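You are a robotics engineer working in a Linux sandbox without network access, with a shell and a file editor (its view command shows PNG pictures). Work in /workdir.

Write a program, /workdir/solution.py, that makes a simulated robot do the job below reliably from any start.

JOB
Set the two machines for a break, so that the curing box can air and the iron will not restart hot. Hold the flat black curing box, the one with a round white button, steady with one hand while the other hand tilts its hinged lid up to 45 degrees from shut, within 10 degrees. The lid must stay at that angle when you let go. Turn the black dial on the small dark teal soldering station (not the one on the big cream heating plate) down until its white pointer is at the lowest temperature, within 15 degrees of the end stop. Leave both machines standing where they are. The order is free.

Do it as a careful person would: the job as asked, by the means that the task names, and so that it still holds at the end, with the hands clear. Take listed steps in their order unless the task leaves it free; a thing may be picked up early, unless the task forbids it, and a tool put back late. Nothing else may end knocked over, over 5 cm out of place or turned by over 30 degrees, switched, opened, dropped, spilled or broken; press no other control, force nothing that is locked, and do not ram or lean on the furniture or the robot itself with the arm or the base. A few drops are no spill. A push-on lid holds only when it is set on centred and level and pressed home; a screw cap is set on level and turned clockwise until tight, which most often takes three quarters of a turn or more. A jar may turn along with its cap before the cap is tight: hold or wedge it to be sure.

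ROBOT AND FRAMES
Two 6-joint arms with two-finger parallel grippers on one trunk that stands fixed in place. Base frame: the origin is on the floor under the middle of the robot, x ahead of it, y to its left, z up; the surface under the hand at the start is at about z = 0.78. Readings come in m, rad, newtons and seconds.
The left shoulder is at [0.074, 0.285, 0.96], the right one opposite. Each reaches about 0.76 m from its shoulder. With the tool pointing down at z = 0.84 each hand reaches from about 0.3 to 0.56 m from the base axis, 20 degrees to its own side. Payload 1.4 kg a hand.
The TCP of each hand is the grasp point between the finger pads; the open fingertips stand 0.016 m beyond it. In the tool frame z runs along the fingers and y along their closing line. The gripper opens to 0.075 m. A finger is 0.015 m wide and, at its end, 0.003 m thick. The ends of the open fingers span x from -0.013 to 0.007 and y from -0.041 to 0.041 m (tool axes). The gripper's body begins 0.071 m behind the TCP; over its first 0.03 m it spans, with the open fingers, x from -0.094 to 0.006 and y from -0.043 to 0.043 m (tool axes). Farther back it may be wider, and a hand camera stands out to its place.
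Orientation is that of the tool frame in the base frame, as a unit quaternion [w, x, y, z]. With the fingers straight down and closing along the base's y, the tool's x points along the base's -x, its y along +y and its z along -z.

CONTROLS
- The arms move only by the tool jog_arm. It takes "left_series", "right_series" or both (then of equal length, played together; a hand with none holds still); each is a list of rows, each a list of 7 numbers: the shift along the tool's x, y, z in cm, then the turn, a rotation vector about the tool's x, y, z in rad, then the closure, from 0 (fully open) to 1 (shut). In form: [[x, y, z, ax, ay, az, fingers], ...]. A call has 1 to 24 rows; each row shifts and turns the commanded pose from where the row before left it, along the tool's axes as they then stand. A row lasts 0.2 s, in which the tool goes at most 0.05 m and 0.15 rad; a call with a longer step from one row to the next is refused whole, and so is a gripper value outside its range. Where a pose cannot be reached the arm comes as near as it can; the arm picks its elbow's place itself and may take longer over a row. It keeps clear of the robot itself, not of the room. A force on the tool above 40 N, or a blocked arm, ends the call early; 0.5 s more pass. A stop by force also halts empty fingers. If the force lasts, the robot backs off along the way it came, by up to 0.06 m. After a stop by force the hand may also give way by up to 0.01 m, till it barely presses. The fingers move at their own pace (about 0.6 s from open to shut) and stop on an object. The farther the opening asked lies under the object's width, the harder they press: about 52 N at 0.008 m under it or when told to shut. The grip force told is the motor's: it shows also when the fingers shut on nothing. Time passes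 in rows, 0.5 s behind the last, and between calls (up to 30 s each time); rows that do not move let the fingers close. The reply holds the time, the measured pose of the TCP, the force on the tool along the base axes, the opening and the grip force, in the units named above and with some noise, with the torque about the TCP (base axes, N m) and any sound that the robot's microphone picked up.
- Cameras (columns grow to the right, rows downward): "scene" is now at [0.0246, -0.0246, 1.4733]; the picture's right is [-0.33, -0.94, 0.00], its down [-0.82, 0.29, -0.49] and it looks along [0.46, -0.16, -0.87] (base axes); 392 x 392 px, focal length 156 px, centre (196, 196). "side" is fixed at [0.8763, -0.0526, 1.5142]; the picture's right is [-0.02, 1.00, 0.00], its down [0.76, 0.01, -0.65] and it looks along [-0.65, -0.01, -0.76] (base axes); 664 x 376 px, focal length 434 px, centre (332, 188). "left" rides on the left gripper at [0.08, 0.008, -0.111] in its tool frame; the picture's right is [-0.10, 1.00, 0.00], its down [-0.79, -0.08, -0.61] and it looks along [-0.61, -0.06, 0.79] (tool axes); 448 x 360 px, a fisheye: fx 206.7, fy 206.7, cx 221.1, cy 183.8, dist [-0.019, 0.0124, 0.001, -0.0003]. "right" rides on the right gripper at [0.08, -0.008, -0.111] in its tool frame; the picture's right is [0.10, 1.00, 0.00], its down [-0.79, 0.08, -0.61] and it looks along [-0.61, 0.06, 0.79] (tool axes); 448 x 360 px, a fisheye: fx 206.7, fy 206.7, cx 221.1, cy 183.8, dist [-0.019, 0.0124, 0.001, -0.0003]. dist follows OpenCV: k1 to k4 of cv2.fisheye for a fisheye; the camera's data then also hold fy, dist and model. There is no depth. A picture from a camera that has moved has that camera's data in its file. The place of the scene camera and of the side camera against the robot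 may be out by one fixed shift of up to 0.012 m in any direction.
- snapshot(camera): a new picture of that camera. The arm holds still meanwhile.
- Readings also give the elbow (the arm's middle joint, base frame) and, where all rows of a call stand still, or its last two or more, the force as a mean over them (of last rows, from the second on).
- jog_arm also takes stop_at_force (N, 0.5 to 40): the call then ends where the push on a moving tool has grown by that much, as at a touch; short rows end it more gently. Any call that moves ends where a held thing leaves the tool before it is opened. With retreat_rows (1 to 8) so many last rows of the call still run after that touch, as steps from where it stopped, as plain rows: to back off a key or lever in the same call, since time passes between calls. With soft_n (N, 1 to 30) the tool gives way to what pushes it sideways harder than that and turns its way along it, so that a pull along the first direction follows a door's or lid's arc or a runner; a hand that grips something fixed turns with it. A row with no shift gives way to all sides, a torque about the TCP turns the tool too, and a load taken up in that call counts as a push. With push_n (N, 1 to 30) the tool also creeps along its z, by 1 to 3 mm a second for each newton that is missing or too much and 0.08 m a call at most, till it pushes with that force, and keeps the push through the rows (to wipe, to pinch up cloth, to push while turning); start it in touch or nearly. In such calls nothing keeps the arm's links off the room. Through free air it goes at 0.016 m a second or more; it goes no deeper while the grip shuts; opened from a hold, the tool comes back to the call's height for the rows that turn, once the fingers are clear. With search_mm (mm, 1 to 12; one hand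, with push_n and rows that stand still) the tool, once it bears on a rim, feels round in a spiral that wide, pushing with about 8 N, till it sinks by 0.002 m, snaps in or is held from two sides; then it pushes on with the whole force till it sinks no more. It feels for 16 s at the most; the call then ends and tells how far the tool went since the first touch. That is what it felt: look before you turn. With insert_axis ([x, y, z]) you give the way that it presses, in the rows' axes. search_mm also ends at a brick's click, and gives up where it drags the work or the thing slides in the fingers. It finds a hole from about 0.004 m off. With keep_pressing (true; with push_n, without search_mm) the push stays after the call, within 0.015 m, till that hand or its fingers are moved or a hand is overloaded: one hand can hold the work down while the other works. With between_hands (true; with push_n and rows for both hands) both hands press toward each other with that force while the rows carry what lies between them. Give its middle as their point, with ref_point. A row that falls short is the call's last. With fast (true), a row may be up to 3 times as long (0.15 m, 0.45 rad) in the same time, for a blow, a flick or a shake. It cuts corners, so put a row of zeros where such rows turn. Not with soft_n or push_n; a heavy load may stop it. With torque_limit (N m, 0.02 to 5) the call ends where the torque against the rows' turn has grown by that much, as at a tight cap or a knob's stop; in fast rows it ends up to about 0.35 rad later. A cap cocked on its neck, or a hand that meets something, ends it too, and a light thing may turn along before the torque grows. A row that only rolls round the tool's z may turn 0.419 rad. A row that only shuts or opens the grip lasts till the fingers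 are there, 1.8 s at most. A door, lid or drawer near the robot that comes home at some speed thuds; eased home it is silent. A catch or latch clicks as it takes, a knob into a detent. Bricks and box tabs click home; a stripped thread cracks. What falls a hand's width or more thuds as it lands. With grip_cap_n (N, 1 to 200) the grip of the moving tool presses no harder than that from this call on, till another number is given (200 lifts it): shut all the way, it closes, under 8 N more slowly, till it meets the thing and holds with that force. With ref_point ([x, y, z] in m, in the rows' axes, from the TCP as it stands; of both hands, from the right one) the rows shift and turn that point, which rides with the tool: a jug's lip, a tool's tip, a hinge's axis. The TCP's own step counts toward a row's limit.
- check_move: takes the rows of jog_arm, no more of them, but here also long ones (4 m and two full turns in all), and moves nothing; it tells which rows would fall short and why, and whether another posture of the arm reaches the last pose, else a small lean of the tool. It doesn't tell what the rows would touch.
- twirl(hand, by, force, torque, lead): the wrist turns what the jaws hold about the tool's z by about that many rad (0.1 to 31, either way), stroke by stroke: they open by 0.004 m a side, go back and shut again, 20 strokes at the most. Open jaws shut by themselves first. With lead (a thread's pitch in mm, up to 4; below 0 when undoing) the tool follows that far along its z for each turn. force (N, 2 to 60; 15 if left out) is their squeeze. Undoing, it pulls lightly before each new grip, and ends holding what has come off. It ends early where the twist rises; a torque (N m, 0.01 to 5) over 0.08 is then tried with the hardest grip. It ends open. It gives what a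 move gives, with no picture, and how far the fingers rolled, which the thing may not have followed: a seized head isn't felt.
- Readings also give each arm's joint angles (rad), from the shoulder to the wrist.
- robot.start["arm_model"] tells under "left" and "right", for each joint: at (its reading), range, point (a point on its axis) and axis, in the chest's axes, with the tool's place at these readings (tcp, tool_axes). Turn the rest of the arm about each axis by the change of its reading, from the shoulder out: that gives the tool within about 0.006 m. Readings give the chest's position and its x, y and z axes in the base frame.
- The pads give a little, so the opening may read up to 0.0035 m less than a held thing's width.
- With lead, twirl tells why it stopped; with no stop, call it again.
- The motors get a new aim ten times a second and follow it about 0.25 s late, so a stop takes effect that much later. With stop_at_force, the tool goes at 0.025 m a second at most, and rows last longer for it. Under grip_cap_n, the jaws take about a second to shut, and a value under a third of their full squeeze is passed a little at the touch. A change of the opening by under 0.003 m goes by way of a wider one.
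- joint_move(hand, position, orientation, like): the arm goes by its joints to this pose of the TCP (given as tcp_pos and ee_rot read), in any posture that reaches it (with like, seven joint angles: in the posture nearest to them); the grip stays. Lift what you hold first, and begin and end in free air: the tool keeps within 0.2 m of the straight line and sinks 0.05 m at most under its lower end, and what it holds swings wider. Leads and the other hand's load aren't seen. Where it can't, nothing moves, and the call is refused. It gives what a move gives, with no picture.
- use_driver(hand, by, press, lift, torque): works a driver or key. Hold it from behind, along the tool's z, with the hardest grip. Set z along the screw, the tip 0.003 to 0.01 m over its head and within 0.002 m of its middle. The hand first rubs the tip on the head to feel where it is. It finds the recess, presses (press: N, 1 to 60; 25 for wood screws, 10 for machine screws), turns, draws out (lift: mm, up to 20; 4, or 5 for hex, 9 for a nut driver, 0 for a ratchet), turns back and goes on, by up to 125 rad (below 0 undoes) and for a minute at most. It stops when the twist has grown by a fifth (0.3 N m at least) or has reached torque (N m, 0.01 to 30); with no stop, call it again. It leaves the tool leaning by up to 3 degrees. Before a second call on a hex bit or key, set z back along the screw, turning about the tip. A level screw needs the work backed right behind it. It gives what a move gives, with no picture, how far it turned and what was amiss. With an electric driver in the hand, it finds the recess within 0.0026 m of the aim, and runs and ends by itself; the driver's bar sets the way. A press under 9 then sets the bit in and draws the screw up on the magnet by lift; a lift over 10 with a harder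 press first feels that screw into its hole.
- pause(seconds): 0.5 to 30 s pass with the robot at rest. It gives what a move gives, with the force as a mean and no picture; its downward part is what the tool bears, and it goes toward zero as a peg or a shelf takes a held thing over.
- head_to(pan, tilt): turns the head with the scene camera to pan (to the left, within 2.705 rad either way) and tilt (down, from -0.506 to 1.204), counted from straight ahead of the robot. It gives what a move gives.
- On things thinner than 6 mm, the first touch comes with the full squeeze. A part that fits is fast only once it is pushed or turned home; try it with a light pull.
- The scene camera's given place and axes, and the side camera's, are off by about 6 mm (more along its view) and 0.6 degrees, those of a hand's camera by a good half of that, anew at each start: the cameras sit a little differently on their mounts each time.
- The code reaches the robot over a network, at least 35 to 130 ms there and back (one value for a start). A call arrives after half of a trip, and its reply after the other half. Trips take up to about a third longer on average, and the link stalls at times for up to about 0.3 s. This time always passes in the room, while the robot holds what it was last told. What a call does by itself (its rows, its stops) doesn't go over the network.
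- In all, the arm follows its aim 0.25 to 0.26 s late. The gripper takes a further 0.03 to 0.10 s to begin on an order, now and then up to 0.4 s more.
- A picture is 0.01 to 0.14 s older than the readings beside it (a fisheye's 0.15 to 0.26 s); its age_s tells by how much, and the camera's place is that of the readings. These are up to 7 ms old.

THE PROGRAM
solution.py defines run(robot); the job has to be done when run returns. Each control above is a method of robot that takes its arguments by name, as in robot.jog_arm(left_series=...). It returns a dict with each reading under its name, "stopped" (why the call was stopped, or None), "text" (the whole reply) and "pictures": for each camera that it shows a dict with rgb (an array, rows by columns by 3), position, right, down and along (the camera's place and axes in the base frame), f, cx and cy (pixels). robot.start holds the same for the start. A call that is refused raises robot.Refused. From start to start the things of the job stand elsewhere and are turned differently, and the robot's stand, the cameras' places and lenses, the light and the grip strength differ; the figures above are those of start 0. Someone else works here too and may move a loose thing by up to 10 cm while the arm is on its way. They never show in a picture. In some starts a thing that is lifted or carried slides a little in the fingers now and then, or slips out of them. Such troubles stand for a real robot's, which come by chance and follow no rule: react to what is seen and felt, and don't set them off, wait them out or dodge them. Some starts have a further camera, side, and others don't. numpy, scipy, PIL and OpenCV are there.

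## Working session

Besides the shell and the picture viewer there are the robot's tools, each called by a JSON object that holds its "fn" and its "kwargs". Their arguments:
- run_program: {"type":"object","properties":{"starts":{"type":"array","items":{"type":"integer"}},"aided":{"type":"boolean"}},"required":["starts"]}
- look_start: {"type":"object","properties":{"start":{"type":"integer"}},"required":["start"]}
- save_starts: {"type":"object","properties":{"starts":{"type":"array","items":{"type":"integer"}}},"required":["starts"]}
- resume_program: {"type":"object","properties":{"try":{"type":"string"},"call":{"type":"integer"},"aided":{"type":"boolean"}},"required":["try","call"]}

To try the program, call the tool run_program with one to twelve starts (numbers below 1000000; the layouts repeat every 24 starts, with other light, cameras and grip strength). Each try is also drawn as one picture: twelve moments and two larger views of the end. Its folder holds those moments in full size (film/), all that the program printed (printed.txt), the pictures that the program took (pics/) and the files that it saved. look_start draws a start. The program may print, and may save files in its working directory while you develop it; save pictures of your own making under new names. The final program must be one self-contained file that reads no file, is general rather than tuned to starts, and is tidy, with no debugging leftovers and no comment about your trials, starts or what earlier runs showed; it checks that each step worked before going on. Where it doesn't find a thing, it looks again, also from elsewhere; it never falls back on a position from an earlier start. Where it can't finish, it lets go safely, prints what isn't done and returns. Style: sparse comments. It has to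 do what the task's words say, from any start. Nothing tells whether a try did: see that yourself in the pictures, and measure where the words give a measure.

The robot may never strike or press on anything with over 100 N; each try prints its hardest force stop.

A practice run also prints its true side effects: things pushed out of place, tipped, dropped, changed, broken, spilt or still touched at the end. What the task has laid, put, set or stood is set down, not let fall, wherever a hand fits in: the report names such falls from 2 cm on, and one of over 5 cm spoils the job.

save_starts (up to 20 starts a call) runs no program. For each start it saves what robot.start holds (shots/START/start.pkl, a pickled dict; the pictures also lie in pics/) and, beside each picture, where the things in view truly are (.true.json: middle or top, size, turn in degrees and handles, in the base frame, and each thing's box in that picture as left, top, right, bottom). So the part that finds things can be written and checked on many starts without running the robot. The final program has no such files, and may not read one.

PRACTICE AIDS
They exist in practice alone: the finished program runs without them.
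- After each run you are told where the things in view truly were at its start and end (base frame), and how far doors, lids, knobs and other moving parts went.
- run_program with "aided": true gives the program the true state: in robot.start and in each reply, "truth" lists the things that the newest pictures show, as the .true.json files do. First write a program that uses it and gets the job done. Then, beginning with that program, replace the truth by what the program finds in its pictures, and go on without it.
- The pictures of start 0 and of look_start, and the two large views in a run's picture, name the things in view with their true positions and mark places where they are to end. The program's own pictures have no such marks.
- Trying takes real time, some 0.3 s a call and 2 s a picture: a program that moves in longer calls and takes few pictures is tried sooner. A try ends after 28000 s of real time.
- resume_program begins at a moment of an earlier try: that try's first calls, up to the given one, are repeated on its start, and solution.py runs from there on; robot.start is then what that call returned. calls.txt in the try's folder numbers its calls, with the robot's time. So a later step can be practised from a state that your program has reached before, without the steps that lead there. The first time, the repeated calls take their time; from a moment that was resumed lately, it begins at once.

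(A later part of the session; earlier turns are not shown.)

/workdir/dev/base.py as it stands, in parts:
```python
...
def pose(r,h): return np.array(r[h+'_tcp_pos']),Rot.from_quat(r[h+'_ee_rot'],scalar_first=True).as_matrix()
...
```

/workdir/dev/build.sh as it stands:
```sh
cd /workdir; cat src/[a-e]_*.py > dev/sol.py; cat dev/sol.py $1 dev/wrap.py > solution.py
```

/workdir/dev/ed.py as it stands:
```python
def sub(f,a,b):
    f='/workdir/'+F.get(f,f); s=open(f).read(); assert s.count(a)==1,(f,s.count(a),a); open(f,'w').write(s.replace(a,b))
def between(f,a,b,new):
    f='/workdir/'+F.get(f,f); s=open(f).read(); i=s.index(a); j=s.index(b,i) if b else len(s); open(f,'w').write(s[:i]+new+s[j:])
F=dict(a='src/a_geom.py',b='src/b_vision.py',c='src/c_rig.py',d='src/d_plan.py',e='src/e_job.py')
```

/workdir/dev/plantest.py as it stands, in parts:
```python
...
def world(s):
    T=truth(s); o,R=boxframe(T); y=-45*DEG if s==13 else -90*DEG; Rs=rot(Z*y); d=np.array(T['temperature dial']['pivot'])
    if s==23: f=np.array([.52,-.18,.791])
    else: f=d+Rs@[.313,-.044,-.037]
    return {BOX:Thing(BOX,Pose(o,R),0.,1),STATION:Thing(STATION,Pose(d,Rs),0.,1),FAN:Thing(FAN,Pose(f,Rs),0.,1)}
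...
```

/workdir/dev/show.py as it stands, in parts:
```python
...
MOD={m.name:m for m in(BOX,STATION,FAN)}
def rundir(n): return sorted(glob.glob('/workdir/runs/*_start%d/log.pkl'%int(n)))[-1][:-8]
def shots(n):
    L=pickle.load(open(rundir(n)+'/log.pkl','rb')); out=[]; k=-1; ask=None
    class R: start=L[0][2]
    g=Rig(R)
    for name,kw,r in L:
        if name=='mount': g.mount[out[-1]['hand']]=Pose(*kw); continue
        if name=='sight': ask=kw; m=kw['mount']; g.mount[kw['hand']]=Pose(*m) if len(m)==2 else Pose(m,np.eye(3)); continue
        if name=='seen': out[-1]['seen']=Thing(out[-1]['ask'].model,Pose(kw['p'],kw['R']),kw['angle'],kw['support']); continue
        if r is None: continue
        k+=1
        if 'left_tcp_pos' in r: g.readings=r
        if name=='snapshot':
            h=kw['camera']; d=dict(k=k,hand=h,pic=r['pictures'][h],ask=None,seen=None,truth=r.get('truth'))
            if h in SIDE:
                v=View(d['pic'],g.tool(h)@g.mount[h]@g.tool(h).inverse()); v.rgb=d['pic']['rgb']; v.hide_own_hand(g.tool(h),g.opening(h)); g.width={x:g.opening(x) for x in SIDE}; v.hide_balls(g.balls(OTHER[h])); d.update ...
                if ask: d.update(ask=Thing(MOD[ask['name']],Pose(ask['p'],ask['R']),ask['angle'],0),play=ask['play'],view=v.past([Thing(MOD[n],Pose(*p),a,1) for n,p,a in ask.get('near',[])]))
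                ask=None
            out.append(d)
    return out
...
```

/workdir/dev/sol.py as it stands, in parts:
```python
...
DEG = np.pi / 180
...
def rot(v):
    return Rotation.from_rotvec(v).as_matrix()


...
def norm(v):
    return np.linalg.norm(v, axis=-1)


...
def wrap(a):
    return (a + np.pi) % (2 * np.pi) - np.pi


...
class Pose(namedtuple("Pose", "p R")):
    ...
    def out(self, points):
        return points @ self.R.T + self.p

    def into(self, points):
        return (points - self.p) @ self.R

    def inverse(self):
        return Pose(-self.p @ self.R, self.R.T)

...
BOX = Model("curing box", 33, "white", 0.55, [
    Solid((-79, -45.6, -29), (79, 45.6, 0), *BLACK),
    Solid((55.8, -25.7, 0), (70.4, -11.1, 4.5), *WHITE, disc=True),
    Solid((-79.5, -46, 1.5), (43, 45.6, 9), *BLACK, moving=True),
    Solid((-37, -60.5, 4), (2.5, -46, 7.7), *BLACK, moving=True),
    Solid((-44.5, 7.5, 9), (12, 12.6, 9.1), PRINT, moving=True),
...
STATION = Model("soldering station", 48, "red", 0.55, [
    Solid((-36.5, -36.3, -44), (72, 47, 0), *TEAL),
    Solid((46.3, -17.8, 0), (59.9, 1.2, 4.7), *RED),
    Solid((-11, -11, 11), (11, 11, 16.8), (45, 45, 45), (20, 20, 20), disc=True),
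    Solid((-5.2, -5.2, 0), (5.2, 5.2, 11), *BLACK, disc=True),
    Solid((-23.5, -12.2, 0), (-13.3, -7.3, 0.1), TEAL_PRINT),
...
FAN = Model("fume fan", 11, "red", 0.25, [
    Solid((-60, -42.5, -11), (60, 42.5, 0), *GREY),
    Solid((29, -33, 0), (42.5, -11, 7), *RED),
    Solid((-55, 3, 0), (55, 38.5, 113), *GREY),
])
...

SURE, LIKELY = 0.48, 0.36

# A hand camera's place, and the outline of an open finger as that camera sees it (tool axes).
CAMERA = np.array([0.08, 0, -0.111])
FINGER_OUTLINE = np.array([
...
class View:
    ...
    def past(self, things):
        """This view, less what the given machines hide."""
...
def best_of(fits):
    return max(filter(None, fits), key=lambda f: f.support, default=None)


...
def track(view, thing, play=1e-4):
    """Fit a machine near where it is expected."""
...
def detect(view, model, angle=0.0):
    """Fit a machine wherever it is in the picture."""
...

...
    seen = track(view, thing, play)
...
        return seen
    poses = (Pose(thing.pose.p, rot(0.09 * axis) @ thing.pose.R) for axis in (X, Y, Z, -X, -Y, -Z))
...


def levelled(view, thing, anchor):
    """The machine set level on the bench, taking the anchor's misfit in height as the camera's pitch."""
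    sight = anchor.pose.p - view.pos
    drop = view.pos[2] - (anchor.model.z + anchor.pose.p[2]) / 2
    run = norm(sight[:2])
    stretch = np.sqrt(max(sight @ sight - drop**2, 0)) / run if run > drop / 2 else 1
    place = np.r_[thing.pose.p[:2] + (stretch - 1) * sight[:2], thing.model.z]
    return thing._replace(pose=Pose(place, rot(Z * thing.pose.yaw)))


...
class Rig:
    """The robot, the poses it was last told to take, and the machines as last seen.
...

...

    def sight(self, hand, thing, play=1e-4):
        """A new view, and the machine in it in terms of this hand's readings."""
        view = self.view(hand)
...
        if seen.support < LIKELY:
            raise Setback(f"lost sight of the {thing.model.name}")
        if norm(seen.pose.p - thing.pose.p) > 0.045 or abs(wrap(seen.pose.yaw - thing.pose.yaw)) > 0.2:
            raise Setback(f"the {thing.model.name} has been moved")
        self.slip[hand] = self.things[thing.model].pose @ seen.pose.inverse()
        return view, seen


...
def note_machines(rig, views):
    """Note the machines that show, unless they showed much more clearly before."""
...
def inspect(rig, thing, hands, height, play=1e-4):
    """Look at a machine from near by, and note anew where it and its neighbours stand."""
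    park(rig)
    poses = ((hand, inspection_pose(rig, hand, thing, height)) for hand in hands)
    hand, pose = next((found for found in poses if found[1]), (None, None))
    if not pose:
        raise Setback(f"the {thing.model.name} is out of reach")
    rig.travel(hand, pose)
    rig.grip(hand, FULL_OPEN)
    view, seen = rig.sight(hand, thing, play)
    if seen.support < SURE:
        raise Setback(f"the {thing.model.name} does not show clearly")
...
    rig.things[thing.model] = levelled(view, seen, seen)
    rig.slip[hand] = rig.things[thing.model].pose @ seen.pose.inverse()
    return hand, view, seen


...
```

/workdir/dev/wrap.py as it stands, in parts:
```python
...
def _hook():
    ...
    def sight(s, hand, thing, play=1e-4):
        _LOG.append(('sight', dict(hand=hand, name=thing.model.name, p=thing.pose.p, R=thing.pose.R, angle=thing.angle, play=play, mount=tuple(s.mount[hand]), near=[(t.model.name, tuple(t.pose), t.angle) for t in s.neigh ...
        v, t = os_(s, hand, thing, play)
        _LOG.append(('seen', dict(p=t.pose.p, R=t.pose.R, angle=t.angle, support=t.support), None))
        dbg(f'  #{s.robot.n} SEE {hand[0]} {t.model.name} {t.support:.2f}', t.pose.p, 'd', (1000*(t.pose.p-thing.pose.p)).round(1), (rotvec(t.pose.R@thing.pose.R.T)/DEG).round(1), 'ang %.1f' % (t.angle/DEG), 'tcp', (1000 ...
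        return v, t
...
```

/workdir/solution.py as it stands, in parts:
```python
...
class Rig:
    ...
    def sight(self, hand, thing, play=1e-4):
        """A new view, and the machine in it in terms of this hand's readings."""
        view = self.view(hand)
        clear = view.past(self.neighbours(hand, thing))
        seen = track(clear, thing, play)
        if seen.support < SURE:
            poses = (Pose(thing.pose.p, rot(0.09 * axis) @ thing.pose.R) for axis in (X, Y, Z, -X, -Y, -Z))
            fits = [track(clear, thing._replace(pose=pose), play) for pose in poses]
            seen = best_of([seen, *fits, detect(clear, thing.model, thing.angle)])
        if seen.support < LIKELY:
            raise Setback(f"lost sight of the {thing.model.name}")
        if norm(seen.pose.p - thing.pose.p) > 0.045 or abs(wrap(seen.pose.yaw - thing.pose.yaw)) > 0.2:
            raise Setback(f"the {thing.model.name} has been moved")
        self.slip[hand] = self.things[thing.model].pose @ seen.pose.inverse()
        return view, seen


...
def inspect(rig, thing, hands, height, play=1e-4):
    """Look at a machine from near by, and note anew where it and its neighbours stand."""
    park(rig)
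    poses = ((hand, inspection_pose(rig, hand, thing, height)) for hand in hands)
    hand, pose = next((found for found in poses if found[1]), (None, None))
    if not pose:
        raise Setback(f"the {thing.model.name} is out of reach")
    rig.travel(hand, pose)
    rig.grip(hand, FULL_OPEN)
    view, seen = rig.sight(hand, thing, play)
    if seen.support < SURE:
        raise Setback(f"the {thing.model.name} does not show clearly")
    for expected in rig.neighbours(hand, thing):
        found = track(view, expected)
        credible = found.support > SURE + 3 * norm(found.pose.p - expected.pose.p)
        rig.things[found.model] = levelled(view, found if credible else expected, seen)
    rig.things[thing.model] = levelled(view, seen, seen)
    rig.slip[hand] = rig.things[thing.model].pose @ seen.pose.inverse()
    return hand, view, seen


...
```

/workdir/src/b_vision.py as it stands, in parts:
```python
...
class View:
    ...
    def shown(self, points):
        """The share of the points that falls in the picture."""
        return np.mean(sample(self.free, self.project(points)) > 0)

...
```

View /workdir/dev/out/a.png

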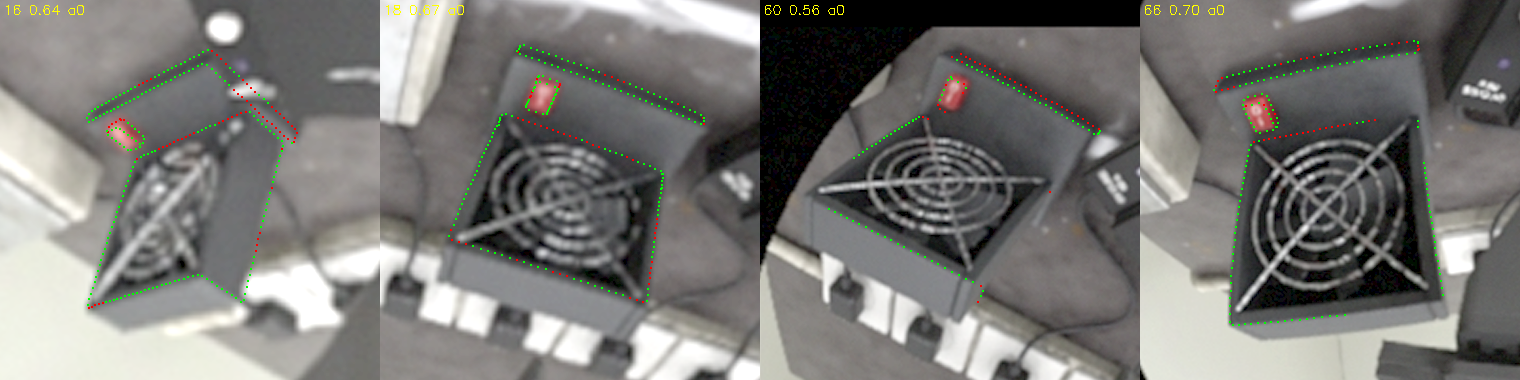

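```bash
cd /workdir/dev && python - <<'E'
from ed import *
sub('dev/show.py',"d.update(view=v,tool","d.update(raw=v,view=v,tool")
sub('c','''        clear = view.past(self.neighbours(hand, thing))
        seen = track(clear, thing, play)
        if seen.support < SURE:
            poses = (Pose(thing.pose.p, rot(0.09 * axis) @ thing.pose.R) for axis in (X, Y, Z, -X, -Y, -Z))
            fits = [track(clear, thing._replace(pose=pose), play) for pose in poses]
            seen = best_of([seen, *fits, detect(clear, thing.model, thing.angle)])
''','''        others = [other._replace(pose=self.slip[hand].inverse() @ other.pose) for other in self.neighbours(thing)]
        seen = locate(view.past(others), thing, play)
''')
between('c','    def neighbours','    def sight','''    def neighbours(self, thing):
        return [other for other in self.things.values() if other.model is not thing.model]

''')
sub('c','''    for expected in rig.neighbours(hand, thing):
        found = track(view, expected)
        credible = found.support > SURE + 3 * norm(found.pose.p - expected.pose.p)
        rig.things[found.model] = levelled(view, found if credible else expected, seen)
''','''    for expected in rig.neighbours(thing):
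        found = levelled(view, locate(view, expected), seen)
        if found.support > SURE + 2 * norm(found.pose.p - expected.pose.p):
            rig.things[found.model] = found
''')
sub('c','''SURE, LIKELY = 0.48, 0.36


''','')
sub('b','''# A hand camera's place,''','''SURE, LIKELY = 0.48, 0.36

# A hand camera's place,''')
sub('b','''def levelled(''','''def locate(view, thing, play=1e-4):
    """Fit a machine near where it is expected and, failing that, farther afield."""
    seen = track(view, thing, play)
    if seen.support > SURE:
        return seen
    poses = (Pose(thing.pose.p, rot(0.09 * axis) @ thing.pose.R) for axis in (X, Y, Z, -X, -Y, -Z))
    fits = [track(view, thing._replace(pose=pose), play) for pose in poses]
    return best_of([seen, *fits, detect(view, thing.model, thing.angle)])


def levelled(''')
E
cat ../src/[a-e]_*.py > sol.py; cat > neigh.py <<'E'
from show import *
from plantest import world
from multiprocessing import Pool
def job(n):
    class G: things={}; lid_angle=0.
    W=world(n%24); V=[]; false=[]
    for d in shots(n):
        if 'raw' not in d or d['tool'].R[2,2]>-.6 and not d['ask']: continue
        if not d['ask']:
            V.append(d['raw'])
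            for m in W:
                t=detect(d['raw'],m)
                if t and t.support>.45 and norm(t.pose.p-W[m].pose.p)>.08: false.append((d['k'],m.name[:4],round(float(t.support),2)))
        elif d['width']>.07 and d['seen']:
            if V: note_machines(G,V); V=[]
            view,seen=d['raw'],d['seen']
            for e in Rig.neighbours(G,seen):
                f=levelled(view,locate(view,e),seen)
                if f.support>SURE+2*norm(f.pose.p-e.pose.p): G.things[f.model]=f
            G.things[seen.model]=levelled(view,seen,seen)
            if seen.model is BOX: break
    L=pickle.load(open(rundir(n)+'/log.pkl','rb')); old=[{MOD[k]:Pose(*p) for k,p in kw['things'].items()} for name,kw,r in L if name=='plan'][0]
    new={m:t.pose for m,t in G.things.items()}
    err=lambda T,m: round(1000*norm(T[BOX].into(T[m].p)-W[BOX].pose.into(W[m].pose.p))) if m in T else 999
    return n,err(old,FAN),err(new,FAN),err(old,STATION),err(new,STATION),false
with Pool(2) as p: R=p.map(job,[30,31,32,33,50,34,38,39,74,40,41,42,43,44,46,47,53,65,48,49,52,54,55,56,57,58,60,62,63,68,70,76])
for k,t in enumerate(['fan old','fan new','station old','station new']): print(t,np.median([r[k+1] for r in R]),[(r[0],r[k+1]) for r in sorted(R,key=lambda r:-r[k+1])[:5]])
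print([(r[0],r[5]) for r in R if r[5]])
E
OMP_NUM_THREADS=1 timeout 560 python neigh.py
```

```text
fan old 6.5 [(68, 48), (60, 35), (39, 21), (65, 16), (52, 15)]
fan new 6.5 [(33, 36), (57, 36), (49, 24), (60, 17), (52, 15)]
station old 5.0 [(53, 21), (33, 10), (43, 8), (70, 8), (76, 8)]
station new 5.0 [(53, 21), (33, 10), (43, 8), (70, 8), (76, 8)]
[]
```

```bash
cd /workdir/dev && python - <<'E'
from ed import *
sub('dev/wrap.py',"near=[(t.model.name, tuple(t.pose), t.angle) for t in s.neighbours(hand, thing)]","near=[(t.model.name, tuple(s.slip[hand].inverse() @ t.pose), t.angle) for t in s.neighbours(thing)]")
s=open('neigh.py').read()
s=s.replace("                if f.support>SURE+2","                if e.model is FAN: t=track(view,e); print(n,d['k'],d['hand'][0],'exp',e.pose.p[:2],'got',f.pose.p[:2],round(f.pose.yaw/DEG),'%.2f track %.2f shown %.2f'%(f.support,t.support,view.shown(f.pose.out(FAN.points))),'true',W[FAN].pose.p[:2])\n                if f.support>SURE+2")
s=s[:s.index('with Pool')]+"for n in 33,57,49,60: job(n)\n"
exec(s)
E
```

```text
33 24 l exp [ 0.54  -0.176] got [ 0.501 -0.177] -91 0.69 track 0.69 shown 1.00 true [ 0.52 -0.18]
33 43 l exp [ 0.501 -0.177] got [ 0.502 -0.18 ] -91 0.71 track 0.71 shown 1.00 true [ 0.52 -0.18]
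33 48 r exp [ 0.502 -0.18 ] got [ 0.546 -0.181] -88 0.51 track 0.51 shown 0.93 true [ 0.52 -0.18]
57 27 l exp [ 0.511 -0.196] got [ 0.502 -0.178] -91 0.61 track 0.61 shown 1.00 true [ 0.52 -0.18]
57 49 l exp [ 0.502 -0.178] got [ 0.501 -0.178] -92 0.64 track 0.64 shown 1.00 true [ 0.52 -0.18]
57 56 r exp [ 0.501 -0.178] got [ 0.537 -0.172] -88 0.49 track 0.49 shown 0.97 true [ 0.52 -0.18]
49 27 l exp [ 0.573 -0.291] got [ 0.571 -0.295] -88 0.51 track 0.51 shown 1.00 true [ 0.57 -0.28]
49 48 l exp [ 0.571 -0.295] got [ 0.574 -0.298] -88 0.52 track 0.52 shown 1.00 true [ 0.57 -0.28]
49 55 r exp [ 0.574 -0.298] got [ 0.572 -0.286] -94 0.49 track 0.49 shown 1.00 true [ 0.57 -0.28]
60 27 l exp [ 0.584 -0.288] got [ 0.584 -0.284] -85 0.50 track 0.50 shown 1.00 true [ 0.57  -0.279]
60 46 l exp [ 0.597 -0.3  ] got [ 0.6   -0.338] -75 0.55 track 0.46 shown 0.90 true [ 0.57  -0.279]
60 68 l exp [ 0.597 -0.3  ] got [ 0.597 -0.332] -80 0.49 track 0.49 shown 0.77 true [ 0.57  -0.279]
60 75 l exp [ 0.597 -0.3  ] got [ 0.581 -0.299] -88 0.52 track 0.52 shown 1.00 true [ 0.57  -0.279]
```

```bash
cd /workdir; wc -l src/*.py; cat src/c_rig.py; cat dev/neigh.py
```

```text
  199 src/a_geom.py
  450 src/b_vision.py
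  246 src/c_rig.py
  218 src/d_plan.py
  187 src/e_job.py
 1300 total
# ---------------------------------------------------------------- the robot

class Rig:
    """The robot, the poses it was last told to take, and the machines as last seen.

    `slack` is how far friction keeps each joint behind its command, `slip` takes a hand's
    readings to where that hand is among the machines, and `way_out` holds the poses by which
    each hand that is at work gets back into free air.
    """

    def __init__(self, robot):
        self.robot, self.readings = robot, robot.start
        self.told = {hand: self.tool(hand) for hand in SIDE}
        self.width = dict.fromkeys(SIDE, FULL_OPEN)
        self.slack = dict.fromkeys(SIDE, np.zeros(6))
        self.mount = dict.fromkeys(SIDE, NO_CHANGE)
        self.slip = dict.fromkeys(SIDE, NO_CHANGE)
        self.things, self.way_out, self.plans = {}, {}, []
        self.awake, self.lid_angle, self.setbacks = False, 0.0, 0

    def tool(self, hand):
        turn = Rotation.from_quat(np.roll(self.readings[hand + "_ee_rot"], -1))
        return Pose(np.array(self.readings[hand + "_tcp_pos"]), turn.as_matrix())

    def opening(self, hand):
        return self.readings[hand + "_grip_width"]

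    def balls(self, hand, poses=None):
        centres, radii = arm_balls(hand, poses or [self.tool(hand)], self.width[hand])
        return self.slip[hand].out(centres), radii

    def gaps(self, hand, path):
        """The arm's least distances on a path from each machine, the fixtures and the other arm."""
        balls = self.balls(hand, path)
        fixtures = fixture_gaps(balls).min() - 0.008
        other = arms_gap(balls, self.balls(OTHER[hand])) - 0.01
        return np.array([thing.gaps(balls).min() for thing in self.things.values()] + [fixtures, other])

    def rows(self, hand, path):
        steps = [at.inverse() @ to for at, to in zip([self.told[hand], *path], path)]
        return [np.r_[100 * step.p, rotvec(step.R), 1 - self.width[hand] / FULL_OPEN].tolist() for step in steps]

    def allows(self, hand, path):
        """Whether the robot finds a path within reach and clear of itself."""
        rows = self.rows(hand, path[::-(len(path) // 24 + 1)][::-1])
        try:
            return "fall short" not in self.robot.check_move(**{hand + "_series": rows})["text"]
        except self.robot.Refused:
            return False

    def play(self, paths, **options):
        """Take each hand in `paths` through its poses, one a row."""
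        count = max(map(len, paths.values()))
        paths = {hand: path + path[-1:] * (count - len(path)) for hand, path in paths.items()}
        for hand, path in paths.items():
            q, room = joints(hand, [self.told[hand], *path])
            if room.min() < min(0, room[0]) - 0.015:
                raise Setback(f"the {hand} hand cannot reach that far")
            for step in np.diff(q, axis=0):
                self.slack[hand] = np.clip(self.slack[hand] + step, -JOINT_LAG, JOINT_LAG)
        for first in range(0, count, 24):
            parts = {hand: path[first:first + 24] for hand, path in paths.items()}
            series = {hand + "_series": self.rows(hand, part) for hand, part in parts.items()}
            try:
                self.readings = self.robot.jog_arm(**series, **options)
            except self.robot.Refused as refusal:
                raise Setback(f"a move was refused ({refusal})") from None
            trouble = self.readings["stopped"] or next((k for k in self.readings if "out of reach" in k), None)
            if trouble:
                self.told.update({hand: self.tool(hand) for hand in paths})
                raise Setback(f"a move ended early ({trouble})")
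            self.told.update({hand: part[-1] for hand, part in parts.items()})

    def move(self, hand, pose, step=0.02):
        self.play({hand: line(self.told[hand], within_reach(hand, pose), step)})

    def leading(self, hand, path):
        """The commands that take the hand's reading along a path in spite of the joints' friction."""
        told, *q = joints(hand, [self.told[hand], self.tool(hand), *path])[0]
        slack, commands = self.slack[hand], []
        droop = told - slack - q[0]
        for before, at in zip(q, q[1:]):
            slack = np.clip(slack + 4 * (at - before), -JOINT_LAG, JOINT_LAG)
            commands.append(tool_pose(hand, at + slack + droop))
        return commands

    def settle(self, hand, pose, within=np.inf):
        """Move until the reading, which trails the command, is at the pose."""
        pose = within_reach(hand, pose)
        for _ in range(3):
            self.play({hand: self.leading(hand, line(self.tool(hand), pose, 0.008, 0.06))})
            if norm(self.told[hand].p - self.tool(hand).p) > 0.028:
                raise Setback(f"something holds the {hand} hand back")
            if norm((pose.out(TIP) - self.tool(hand).out(TIP)) / within) < 1:
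                break

    def grip(self, hand, width, **options):
        self.width[hand] = width
        self.play({hand: [self.told[hand]]}, **options)

    def travel(self, hand, goal):
        """Go through free air, by way of higher or nearer poses if the direct way is tight."""
        start, ways = self.told[hand], []
        wanted = np.minimum(0.035, self.gaps(hand, [start, goal]) - 0.003)
        detours = (0, 0), (0.05, 0), (0.02, 0.07), (0.12, 0), (0.03, 0.15)
        for first, last in sorted(product(detours, repeat=2), key=np.sum):
            a, b = raised(hand, start, *first), raised(hand, goal, *last)
            path = line(start, a, 0.03) * any(first) + sweep(hand, a, b) + line(b, goal) * any(last)
            gaps = self.gaps(hand, path)
            if np.all(gaps >= np.minimum(wanted, 0.012)):
                ways.append((max(0, *(wanted - gaps)), path))
        path = next((path for _, path in sorted(ways, key=lambda w: w[0]) if self.allows(hand, path)), None)
        if not path:
            raise Setback(f"no free way for the {hand} hand")
        self.play({hand: path})
        self.slip[hand] = NO_CHANGE

    def withdraw(self):
        """Back out, the hand that came last first."""
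        for hand, poses in reversed(list(self.way_out.items())):
            while poses:
                self.move(hand, poses.pop(0))
            del self.way_out[hand]
            self.move(hand, staging_pose(self, hand, self.told[hand]))

    def view(self, hand):
        self.readings = self.robot.pause(seconds=0.5)
        tool, (centres, radii) = self.tool(hand), self.balls(OTHER[hand])
        view = View(self.robot.snapshot(camera=hand)["pictures"][hand], tool @ self.mount[hand] @ tool.inverse())
        view.hide_own_hand(tool, self.opening(hand))
        view.hide_balls((self.slip[hand].into(centres), radii))
        return view

    def neighbours(self, thing):
        return [other for other in self.things.values() if other.model is not thing.model]

    def sight(self, hand, thing, play=1e-4):
        """A new view, and the machine in it in terms of this hand's readings."""
        view = self.view(hand)
        others = [other._replace(pose=self.slip[hand].inverse() @ other.pose) for other in self.neighbours(thing)]
        seen = locate(view.past(others), thing, play)
        if seen.support < LIKELY:
            raise Setback(f"lost sight of the {thing.model.name}")
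        if norm(seen.pose.p - thing.pose.p) > 0.045 or abs(wrap(seen.pose.yaw - thing.pose.yaw)) > 0.2:
            raise Setback(f"the {thing.model.name} has been moved")
        self.slip[hand] = self.things[thing.model].pose @ seen.pose.inverse()
        return view, seen


def sweep(hand, start, goal):
    """The way between two poses on which all joints turn evenly."""
    (a, b), _ = joints(hand, [start, goal])
    coarse = [tool_pose(hand, q) for q in np.linspace(a, b, 9)]
    rows = max(max(norm(v.p - u.p) / 0.035, norm(rotvec(u.R.T @ v.R)) / 0.13) for u, v in zip(coarse, coarse[1:]))
    path = [tool_pose(hand, q) for q in np.linspace(a, b, int(8 * rows) + 2)[1:-1]] + [goal]
    return [pose for u, v in zip([start] + path, path) for pose in line(u, v, 0.045, 0.145)]


# ---------------------------------------------------------------- looking around

# Heading (toward the hand's own side), lean and distance from the shoulder.
LOOKOUTS = [(-0.4, 0.45, 0.36), (-0.55, 0.55, 0.47), (-0.1, 0.5, 0.43), (-0.85, 0.35, 0.38), (0.45, 0.45, 0.36)]
PARKED, FACING_WALL = (-0.15, 0.45, 0.3), (-0.4, 1.0, 0.36)


def lookout(hand, heading, lean, out):
    place = arm_base(hand) + rot(Z * heading * SIDE[hand]) @ X * out + 0.07 * Z
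    return within_reach(hand, Pose(place, aim(heading * SIDE[hand], lean)))


def park(rig, hands=SIDE):
    for hand in sorted(hands, key=lambda h: rig.told[h].p[0]):
        if norm(rig.told[hand].p - lookout(hand, *PARKED).p) > 0.01:
            rig.travel(hand, lookout(hand, *PARKED))


def note_machines(rig, views):
    """Note the machines that show, unless they showed much more clearly before."""
    for model, angles in (BOX, {0.0, rig.lid_angle / 2, rig.lid_angle}), (STATION, {0.0}), (FAN, {0.0}):
        fits = [(view, detect(view, model, angle)) for view in views for angle in angles]
        fits = [levelled(view, seen, seen) for view, seen in fits if seen and seen.support > SURE]
        if model in rig.things:
            fits.append(rig.things[model]._replace(support=rig.things[model].support - 0.08))
        if fits:
            rig.things[model] = best_of(fits)


def wake_up(rig):
    """Unfold the arms, find how their cameras sit, and take a first look at the bench."""
    for hand, at in list(rig.told.items()):
        cramped = max(0, 0.3 - norm((at.p - arm_base(hand))[:2]))
        if at.p[2] < 0.98:
            rig.move(hand, raised(hand, at, cramped / 8, -cramped / 2))
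            rig.move(hand, raised(hand, at, 1.0 - at.p[2], -cramped))
    rig.play({hand: sweep(hand, rig.told[hand], lookout(hand, *FACING_WALL)) for hand in SIDE})
    for hand in SIDE:
        shots = []
        for width in 0, FULL_OPEN:
            rig.grip(hand, width)
            shots.append((rig.view(hand), rig.tool(hand), rig.opening(hand)))
        rig.mount[hand] = camera_mount(shots)
    rig.play({hand: sweep(hand, rig.told[hand], lookout(hand, *LOOKOUTS[0])) for hand in SIDE})
    note_machines(rig, [rig.view(hand) for hand in SIDE])
    rig.awake = True


def find(rig, model):
    """Look from one place after another until the machine shows."""
    if not rig.awake:
        wake_up(rig)
    for place in np.roll(LOOKOUTS, -rig.setbacks, 0):
        if model in rig.things:
            break
        views = []
        for hand in SIDE:
            park(rig, [OTHER[hand]])
            rig.width[hand] = FULL_OPEN
            rig.travel(hand, lookout(hand, *place))
            views.append(rig.view(hand))
        note_machines(rig, views)
    if model not in rig.things:
        raise Setback(f"the {model.name} is nowhere to be seen")
    return rig.things[model]


def inspect(rig, thing, hands, height, play=1e-4):
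    """Look at a machine from near by, and note anew where it and its neighbours stand."""
    park(rig)
    poses = ((hand, inspection_pose(rig, hand, thing, height)) for hand in hands)
    hand, pose = next((found for found in poses if found[1]), (None, None))
    if not pose:
        raise Setback(f"the {thing.model.name} is out of reach")
    rig.travel(hand, pose)
    rig.grip(hand, FULL_OPEN)
    view, seen = rig.sight(hand, thing, play)
    if seen.support < SURE:
        raise Setback(f"the {thing.model.name} does not show clearly")
    for expected in rig.neighbours(thing):
        found = levelled(view, locate(view, expected), seen)
        if found.support > SURE + 2 * norm(found.pose.p - expected.pose.p):
            rig.things[found.model] = found
    rig.things[thing.model] = levelled(view, seen, seen)
    rig.slip[hand] = rig.things[thing.model].pose @ seen.pose.inverse()
    return hand, view, seen


from show import *
from plantest import world
from multiprocessing import Pool
def job(n):
    class G: things={}; lid_angle=0.
    W=world(n%24); V=[]; false=[]
    for d in shots(n):
        if 'raw' not in d or d['tool'].R[2,2]>-.6 and not d['ask']: continue
        if not d['ask']:
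            V.append(d['raw'])
            for m in W:
                t=detect(d['raw'],m)
                if t and t.support>.45 and norm(t.pose.p-W[m].pose.p)>.08: false.append((d['k'],m.name[:4],round(float(t.support),2)))
        elif d['width']>.07 and d['seen']:
            if V: note_machines(G,V); V=[]
            view,seen=d['raw'],d['seen']
            for e in Rig.neighbours(G,seen):
                f=levelled(view,locate(view,e),seen)
                if f.support>SURE+2*norm(f.pose.p-e.pose.p): G.things[f.model]=f
            G.things[seen.model]=levelled(view,seen,seen)
            if seen.model is BOX: break
    L=pickle.load(open(rundir(n)+'/log.pkl','rb')); old=[{MOD[k]:Pose(*p) for k,p in kw['things'].items()} for name,kw,r in L if name=='plan'][0]
    new={m:t.pose for m,t in G.things.items()}
    err=lambda T,m: round(1000*norm(T[BOX].into(T[m].p)-W[BOX].pose.into(W[m].pose.p))) if m in T else 999
    return n,err(old,FAN),err(new,FAN),err(old,STATION),err(new,STATION),false
with Pool(2) as p: R=p.map(job,[30,31,32,33,50,34,38,39,74,40,41,42,43,44,46,47,53,65,48,49,52,54,55,56,57,58,60,62,63,68,70,76])
for k,t in enumerate(['fan old','fan new','station old','station new']): print(t,np.median([r[k+1] for r in R]),[(r[0],r[k+1]) for r in sorted(R,key=lambda r:-r[k+1])[:5]])
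print([(r[0],r[5]) for r in R if r[5]])
```

```bash
cd /workdir; cat src/e_job.py
```

```text
# ---------------------------------------------------------------- the job

DIAL_FORCE, HOLD_FORCE, LID_FORCE = 18, 6.0, 0.5
ROUNDS = 8


def steer(rig, hand, seen, local, within):
    """Bring the fingertips to a pose in the machine's frame, until a new picture agrees."""
    for leeway in 1, 1.15, 1.3, 1.45, 1.6:
        rig.settle(hand, seen.pose @ local, 0.8 * within)
        _, seen = rig.sight(hand, seen)
        if norm((seen.pose.into(rig.tool(hand).out(TIP)) - local.out(TIP)) / within) < leeway:
            return seen
    raise Setback(f"the {hand} hand does not get to its place")


def approach(rig, hand, model, local):
    """Come from free air to a pose in the machine's frame, looking on the way."""
    thing = rig.things[model]
    rig.slip[hand] = NO_CHANGE
    stage = staging_pose(rig, hand, thing.pose @ local)
    rig.travel(hand, stage)
    _, seen = rig.sight(hand, thing)
    rig.way_out[hand] = []
    for pose in line(thing.pose.inverse() @ stage, local, 0.05, 1)[:-1]:
        seen = steer(rig, hand, seen, pose, 0.01)
    return steer(rig, hand, seen, local, 0.007)


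def twist(rig, hand, station, stroke):
    """Shut the fingers lightly on the dial, turn it about its own axis and let go."""
    turns = rot(np.outer(np.linspace(0, stroke, int(stroke / 0.07) + 2)[1:], station.pose.R[:, 2]))
    try:
        rig.grip(hand, 0, grip_cap_n=DIAL_FORCE)
        if abs(rig.opening(hand) - 2 * DIAL.half[0]) > 0.005:
            raise Setback("the fingers missed the dial")
        at = rig.tool(hand)
        arm = at.R @ (at.into(station.pose.out(DIAL.mid)) * [1, 0, 1])
        rig.play({hand: rig.leading(hand, [within_reach(hand, Pose(at.p + arm - R @ arm, R @ at.R)) for R in turns])})
    finally:
        rig.way_out[hand] = [rig.tool(hand).shifted(0.04 * Z)]
        rig.grip(hand, AROUND_DIAL)


def turn_dial_down(rig):
    """One round at the dial; true if it is seen to be down already."""
    station = find(rig, STATION)
    hands = sorted(SIDE, key=lambda h: norm(station.pose.p - arm_base(h)))
    hand, view, station = inspect(rig, station, hands, 0.075)
    angle = read_dial(view, station)
    if angle is None:
        raise Setback("the dial's pointer does not show")
    if angle < 8.5 * DEG:
        return True
    lean, first, stroke = plan_dial(rig.things, hand, angle - 2 * DEG)  # turning past the stop would drag the station
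    grasp = dial_grasp(first, lean)
    rig.width[hand] = AROUND_DIAL
    station = approach(rig, hand, STATION, grasp.shifted(0.023 * Z))
    rig.way_out[hand] = [rig.told[hand].shifted(0.01 * Z)]
    if lean < 44 * DEG:
        station = steer(rig, hand, station, grasp, np.array([0.004, 0.004, 0.003]))
    else:
        rig.settle(hand, station.pose @ grasp, 0.003)  # the camera is too low to see the station's top
    twist(rig, hand, station, stroke)
    return False


def press_panel(rig, hand, hold):
    """Pin the box down with the shut fingertips, well off its button."""
    def check(within):
        if norm(box.pose.into(rig.tool(hand).out(TIP)) - at.out(TIP)) > within:
            raise Setback("the holding fingers are not on the curing box")

    at = hold_pose(hold)
    box = approach(rig, hand, BOX, at.shifted(0.03 * Z))
    box = steer(rig, hand, box, at.shifted(0.014 * Z), np.array([0.003, 0.003, 0.008]))
    rig.settle(hand, box.pose @ at.shifted(0.003 * Z))
    check(0.016)
    touching = within_reach(hand, rig.told[hand].shifted(-0.003 * Z))
    rig.way_out[hand] = [touching, touching.shifted(0.04 * Z)]
    rig.play({hand: [pressing(hand, touching, -force * Z) for force in np.linspace(0, HOLD_FORCE, 8)]})
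    check(0.014)


def hook_tab(rig, hand, hook):
    """Slide the shut fingers in under the lid's tab."""
    above, before, under = hook_entry(hook, rig.lid_angle)
    box = approach(rig, hand, BOX, above)
    rig.way_out[hand] = [box.pose @ above.shifted(0.01 * Z)]
    box = steer(rig, hand, box, before, 0.005)
    rig.way_out[hand].insert(0, rig.told[hand])
    for least in BITE - 0.003, BITE - 0.005:
        rig.settle(hand, box.pose @ under)
        _, box = rig.sight(hand, box)
        at = box.pose.inverse() @ rig.tool(hand)
        if bite(at, box.angle) > least and resting_angle(at) < box.angle + DEG:
            return box
    raise Setback("the fingers did not get under the lid's tab")


def lift_lid(rig, hand, hook):
    """Carry the tab along its arc. Shortfalls are made up along the arc alone, as the tab clings to the fingers."""
    held_at = rig.tool(OTHER[hand]).p
    box = hook_tab(rig, hand, hook)
    at = rig.tool(hand)
    angle = resting_angle(box.pose.inverse() @ at)
    lids = [box.pose @ BOX.joint(a) for a in np.arange(angle, LID_GOAL + 14 * DEG, DEG)]
    path = [within_reach(hand, at.shifted(lid.out(TAB_EDGE) - lids[0].out(TAB_EDGE))) for lid in lids]
    commands = [pressing(hand, pose, min(1, k / 8) * LID_FORCE * lid.R[:, 2])
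                for k, (pose, lid) in enumerate(zip(rig.leading(hand, path), lids))]
    while angle < LID_GOAL - 2 * DEG:
        count = int(np.clip(0.6 * (LID_GOAL - angle) / DEG + 1, 2, 21))
        rows, commands = commands[:count][::-3][::-1], commands[count:]
        if not rows:
            raise Setback("the lid does not give")
        rig.way_out[hand] = [box.pose @ hook_entry(hook, angle + count * DEG)[1].shifted(-0.01 * Y)]
        rig.play({hand: rows})
        note_lid(rig, resting_angle(box.pose.inverse() @ rig.tool(hand)))
        _, box = rig.sight(hand, box._replace(angle=rig.lid_angle), 0.1)
        angle = resting_angle(box.pose.inverse() @ rig.tool(hand))
        if norm(rig.tool(OTHER[hand]).p - held_at) > 0.012:
            raise Setback("the holding fingers slid off the curing box")


def note_lid(rig, angle):
    rig.lid_angle = angle if angle > 3 * DEG else 0.0
    rig.things[BOX] = rig.things[BOX]._replace(angle=rig.lid_angle)


def tilt_lid(rig):
    """One round at the box; true if its lid is seen to stand right already."""
    box = find(rig, BOX)
    hands = sorted(SIDE, key=lambda h: -unit(box.pose.into(arm_base(h)))[1])
    _, view, box = inspect(rig, box, hands, 0.14, 0.2 if box.angle else 1e-4)
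    note_lid(rig, read_lid(view, box).angle)
    if abs(rig.lid_angle - LID_GOAL) < 7 * DEG:
        return True
    if rig.lid_angle > LID_GOAL:
        raise Setback("the lid stands too far open")
    rig.plans.append(plan_lid(rig.things, rig.plans))
    holder, hold, hook = rig.plans[-1]
    for hand in SIDE:
        rig.grip(hand, 0)
    park(rig, [OTHER[holder]])
    press_panel(rig, holder, hold)
    lift_lid(rig, OTHER[holder], hook)
    return False


def clear_hands(rig):
    """Back out and park, going on after a move that fails; gives the reason if the hands never get there."""
    for _ in range(6):
        try:
            rig.withdraw()
            park(rig)
            return None
        except Setback as setback:
            reason = setback
    return reason


def see_to(rig, model, work):
    """Repeat a piece of work until it is seen to be done; gives the reason if it never is."""
    reason = "it does not stay as set"
    for _ in range(ROUNDS):
        try:
            if work(rig):
                return None
            rig.withdraw()
        except Setback as setback:
            reason = setback
            rig.setbacks += 1
            clear_hands(rig)
            rig.things.pop(model, None)
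    return reason


def run(robot):
    rig = Rig(robot)
    reasons = {
        "turning the dial down": see_to(rig, STATION, turn_dial_down),
        "tilting the lid": see_to(rig, BOX, tilt_lid),
        "clearing the hands": clear_hands(rig),
    }
    for step, reason in reasons.items():
        if reason:
            print(f"Not done: {step}, because {reason}.")
```

```bash
cd /workdir/dev; python - <<'E'
from ed import *
sub('c',"if found.support > SURE + 2 * norm(found.pose.p - expected.pose.p):","if found.support > SURE and norm(found.pose.p - expected.pose.p) < 0.06:")
s=open('neigh.py').read().replace("f.support>SURE+2*norm(f.pose.p-e.pose.p)","f.support>SURE and norm(f.pose.p-e.pose.p)<.06")
open('neigh.py','w').write(s)
E
cat ../src/[a-e]_*.py > sol.py; time python neigh.py; diff <(cat ../src/[a-e]_*.py) keep/v025.py
```

```text
fan old 6.5 [(68, 48), (60, 35), (39, 21), (65, 16), (52, 15)]
fan new 6.0 [(33, 16), (52, 15), (76, 15), (42, 13), (46, 13)]
station old 5.0 [(53, 21), (33, 10), (43, 8), (70, 8), (76, 8)]
station new 5.0 [(53, 21), (33, 10), (43, 8), (70, 8), (76, 8)]
[]
363,364d362
< SURE, LIKELY = 0.48, 0.36
< 
575,584d572
< def locate(view, thing, play=1e-4):
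<     """Fit a machine near where it is expected and, failing that, farther afield."""
<     seen = track(view, thing, play)
<     if seen.support > SURE:
<         return seen
<     poses = (Pose(thing.pose.p, rot(0.09 * axis) @ thing.pose.R) for axis in (X, Y, Z, -X, -Y, -Z))
<     fits = [track(view, thing._replace(pose=pose), play) for pose in poses]
<     return best_of([seen, *fits, detect(view, thing.model, thing.angle)])
< 
< 
651a640,642
> SURE, LIKELY = 0.48, 0.36
> 
> 
783,784c774,777
<     def neighbours(self, thing):
<         return [other for other in self.things.values() if other.model is not thing.model]
---
>     def neighbours(self, hand, thing):
>         """The other machines, in terms of this hand's readings."""
>         others = (other for other in self.things.values() if other.model is not thing.model)
>         return [other._replace(pose=self.slip[hand].inverse() @ other.pose) for other in others]
789,790c782,787
<         others = [other._replace(pose=self.slip[hand].inverse() @ other.pose) for other in self.neighbours(thing)]
<         seen = locate(view.past(others), thing, play)
---
>         clear = view.past(self.neighbours(hand, thing))
>         seen = track(clear, thing, play)
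>         if seen.support < SURE:
>             poses = (Pose(thing.pose.p, rot(0.09 * axis) @ thing.pose.R) for axis in (X, Y, Z, -X, -Y, -Z))
>             fits = [track(clear, thing._replace(pose=pose), play) for pose in poses]
>             seen = best_of([seen, *fits, detect(clear, thing.model, thing.angle)])
887,890c884,887
<     for expected in rig.neighbours(thing):
<         found = levelled(view, locate(view, expected), seen)
<         if found.support > SURE and norm(found.pose.p - expected.pose.p) < 0.06:
<             rig.things[found.model] = found
---
>     for expected in rig.neighbours(hand, thing):
>         found = track(view, expected)
>         credible = found.support > SURE + 3 * norm(found.pose.p - expected.pose.p)
>         rig.things[found.model] = levelled(view, found if credible else expected, seen)
real	4m52.590s
user	9m13.891s
sys	0m3.083s
```

```bash
cd /workdir; cat src/[a-e]_*.py > solution.py; cp solution.py dev/keep/v027.py; python -c "import solution"; awk 'length>120' solution.py | wc -l; wc -l solution.py
```

```text
0
1300 solution.py
```

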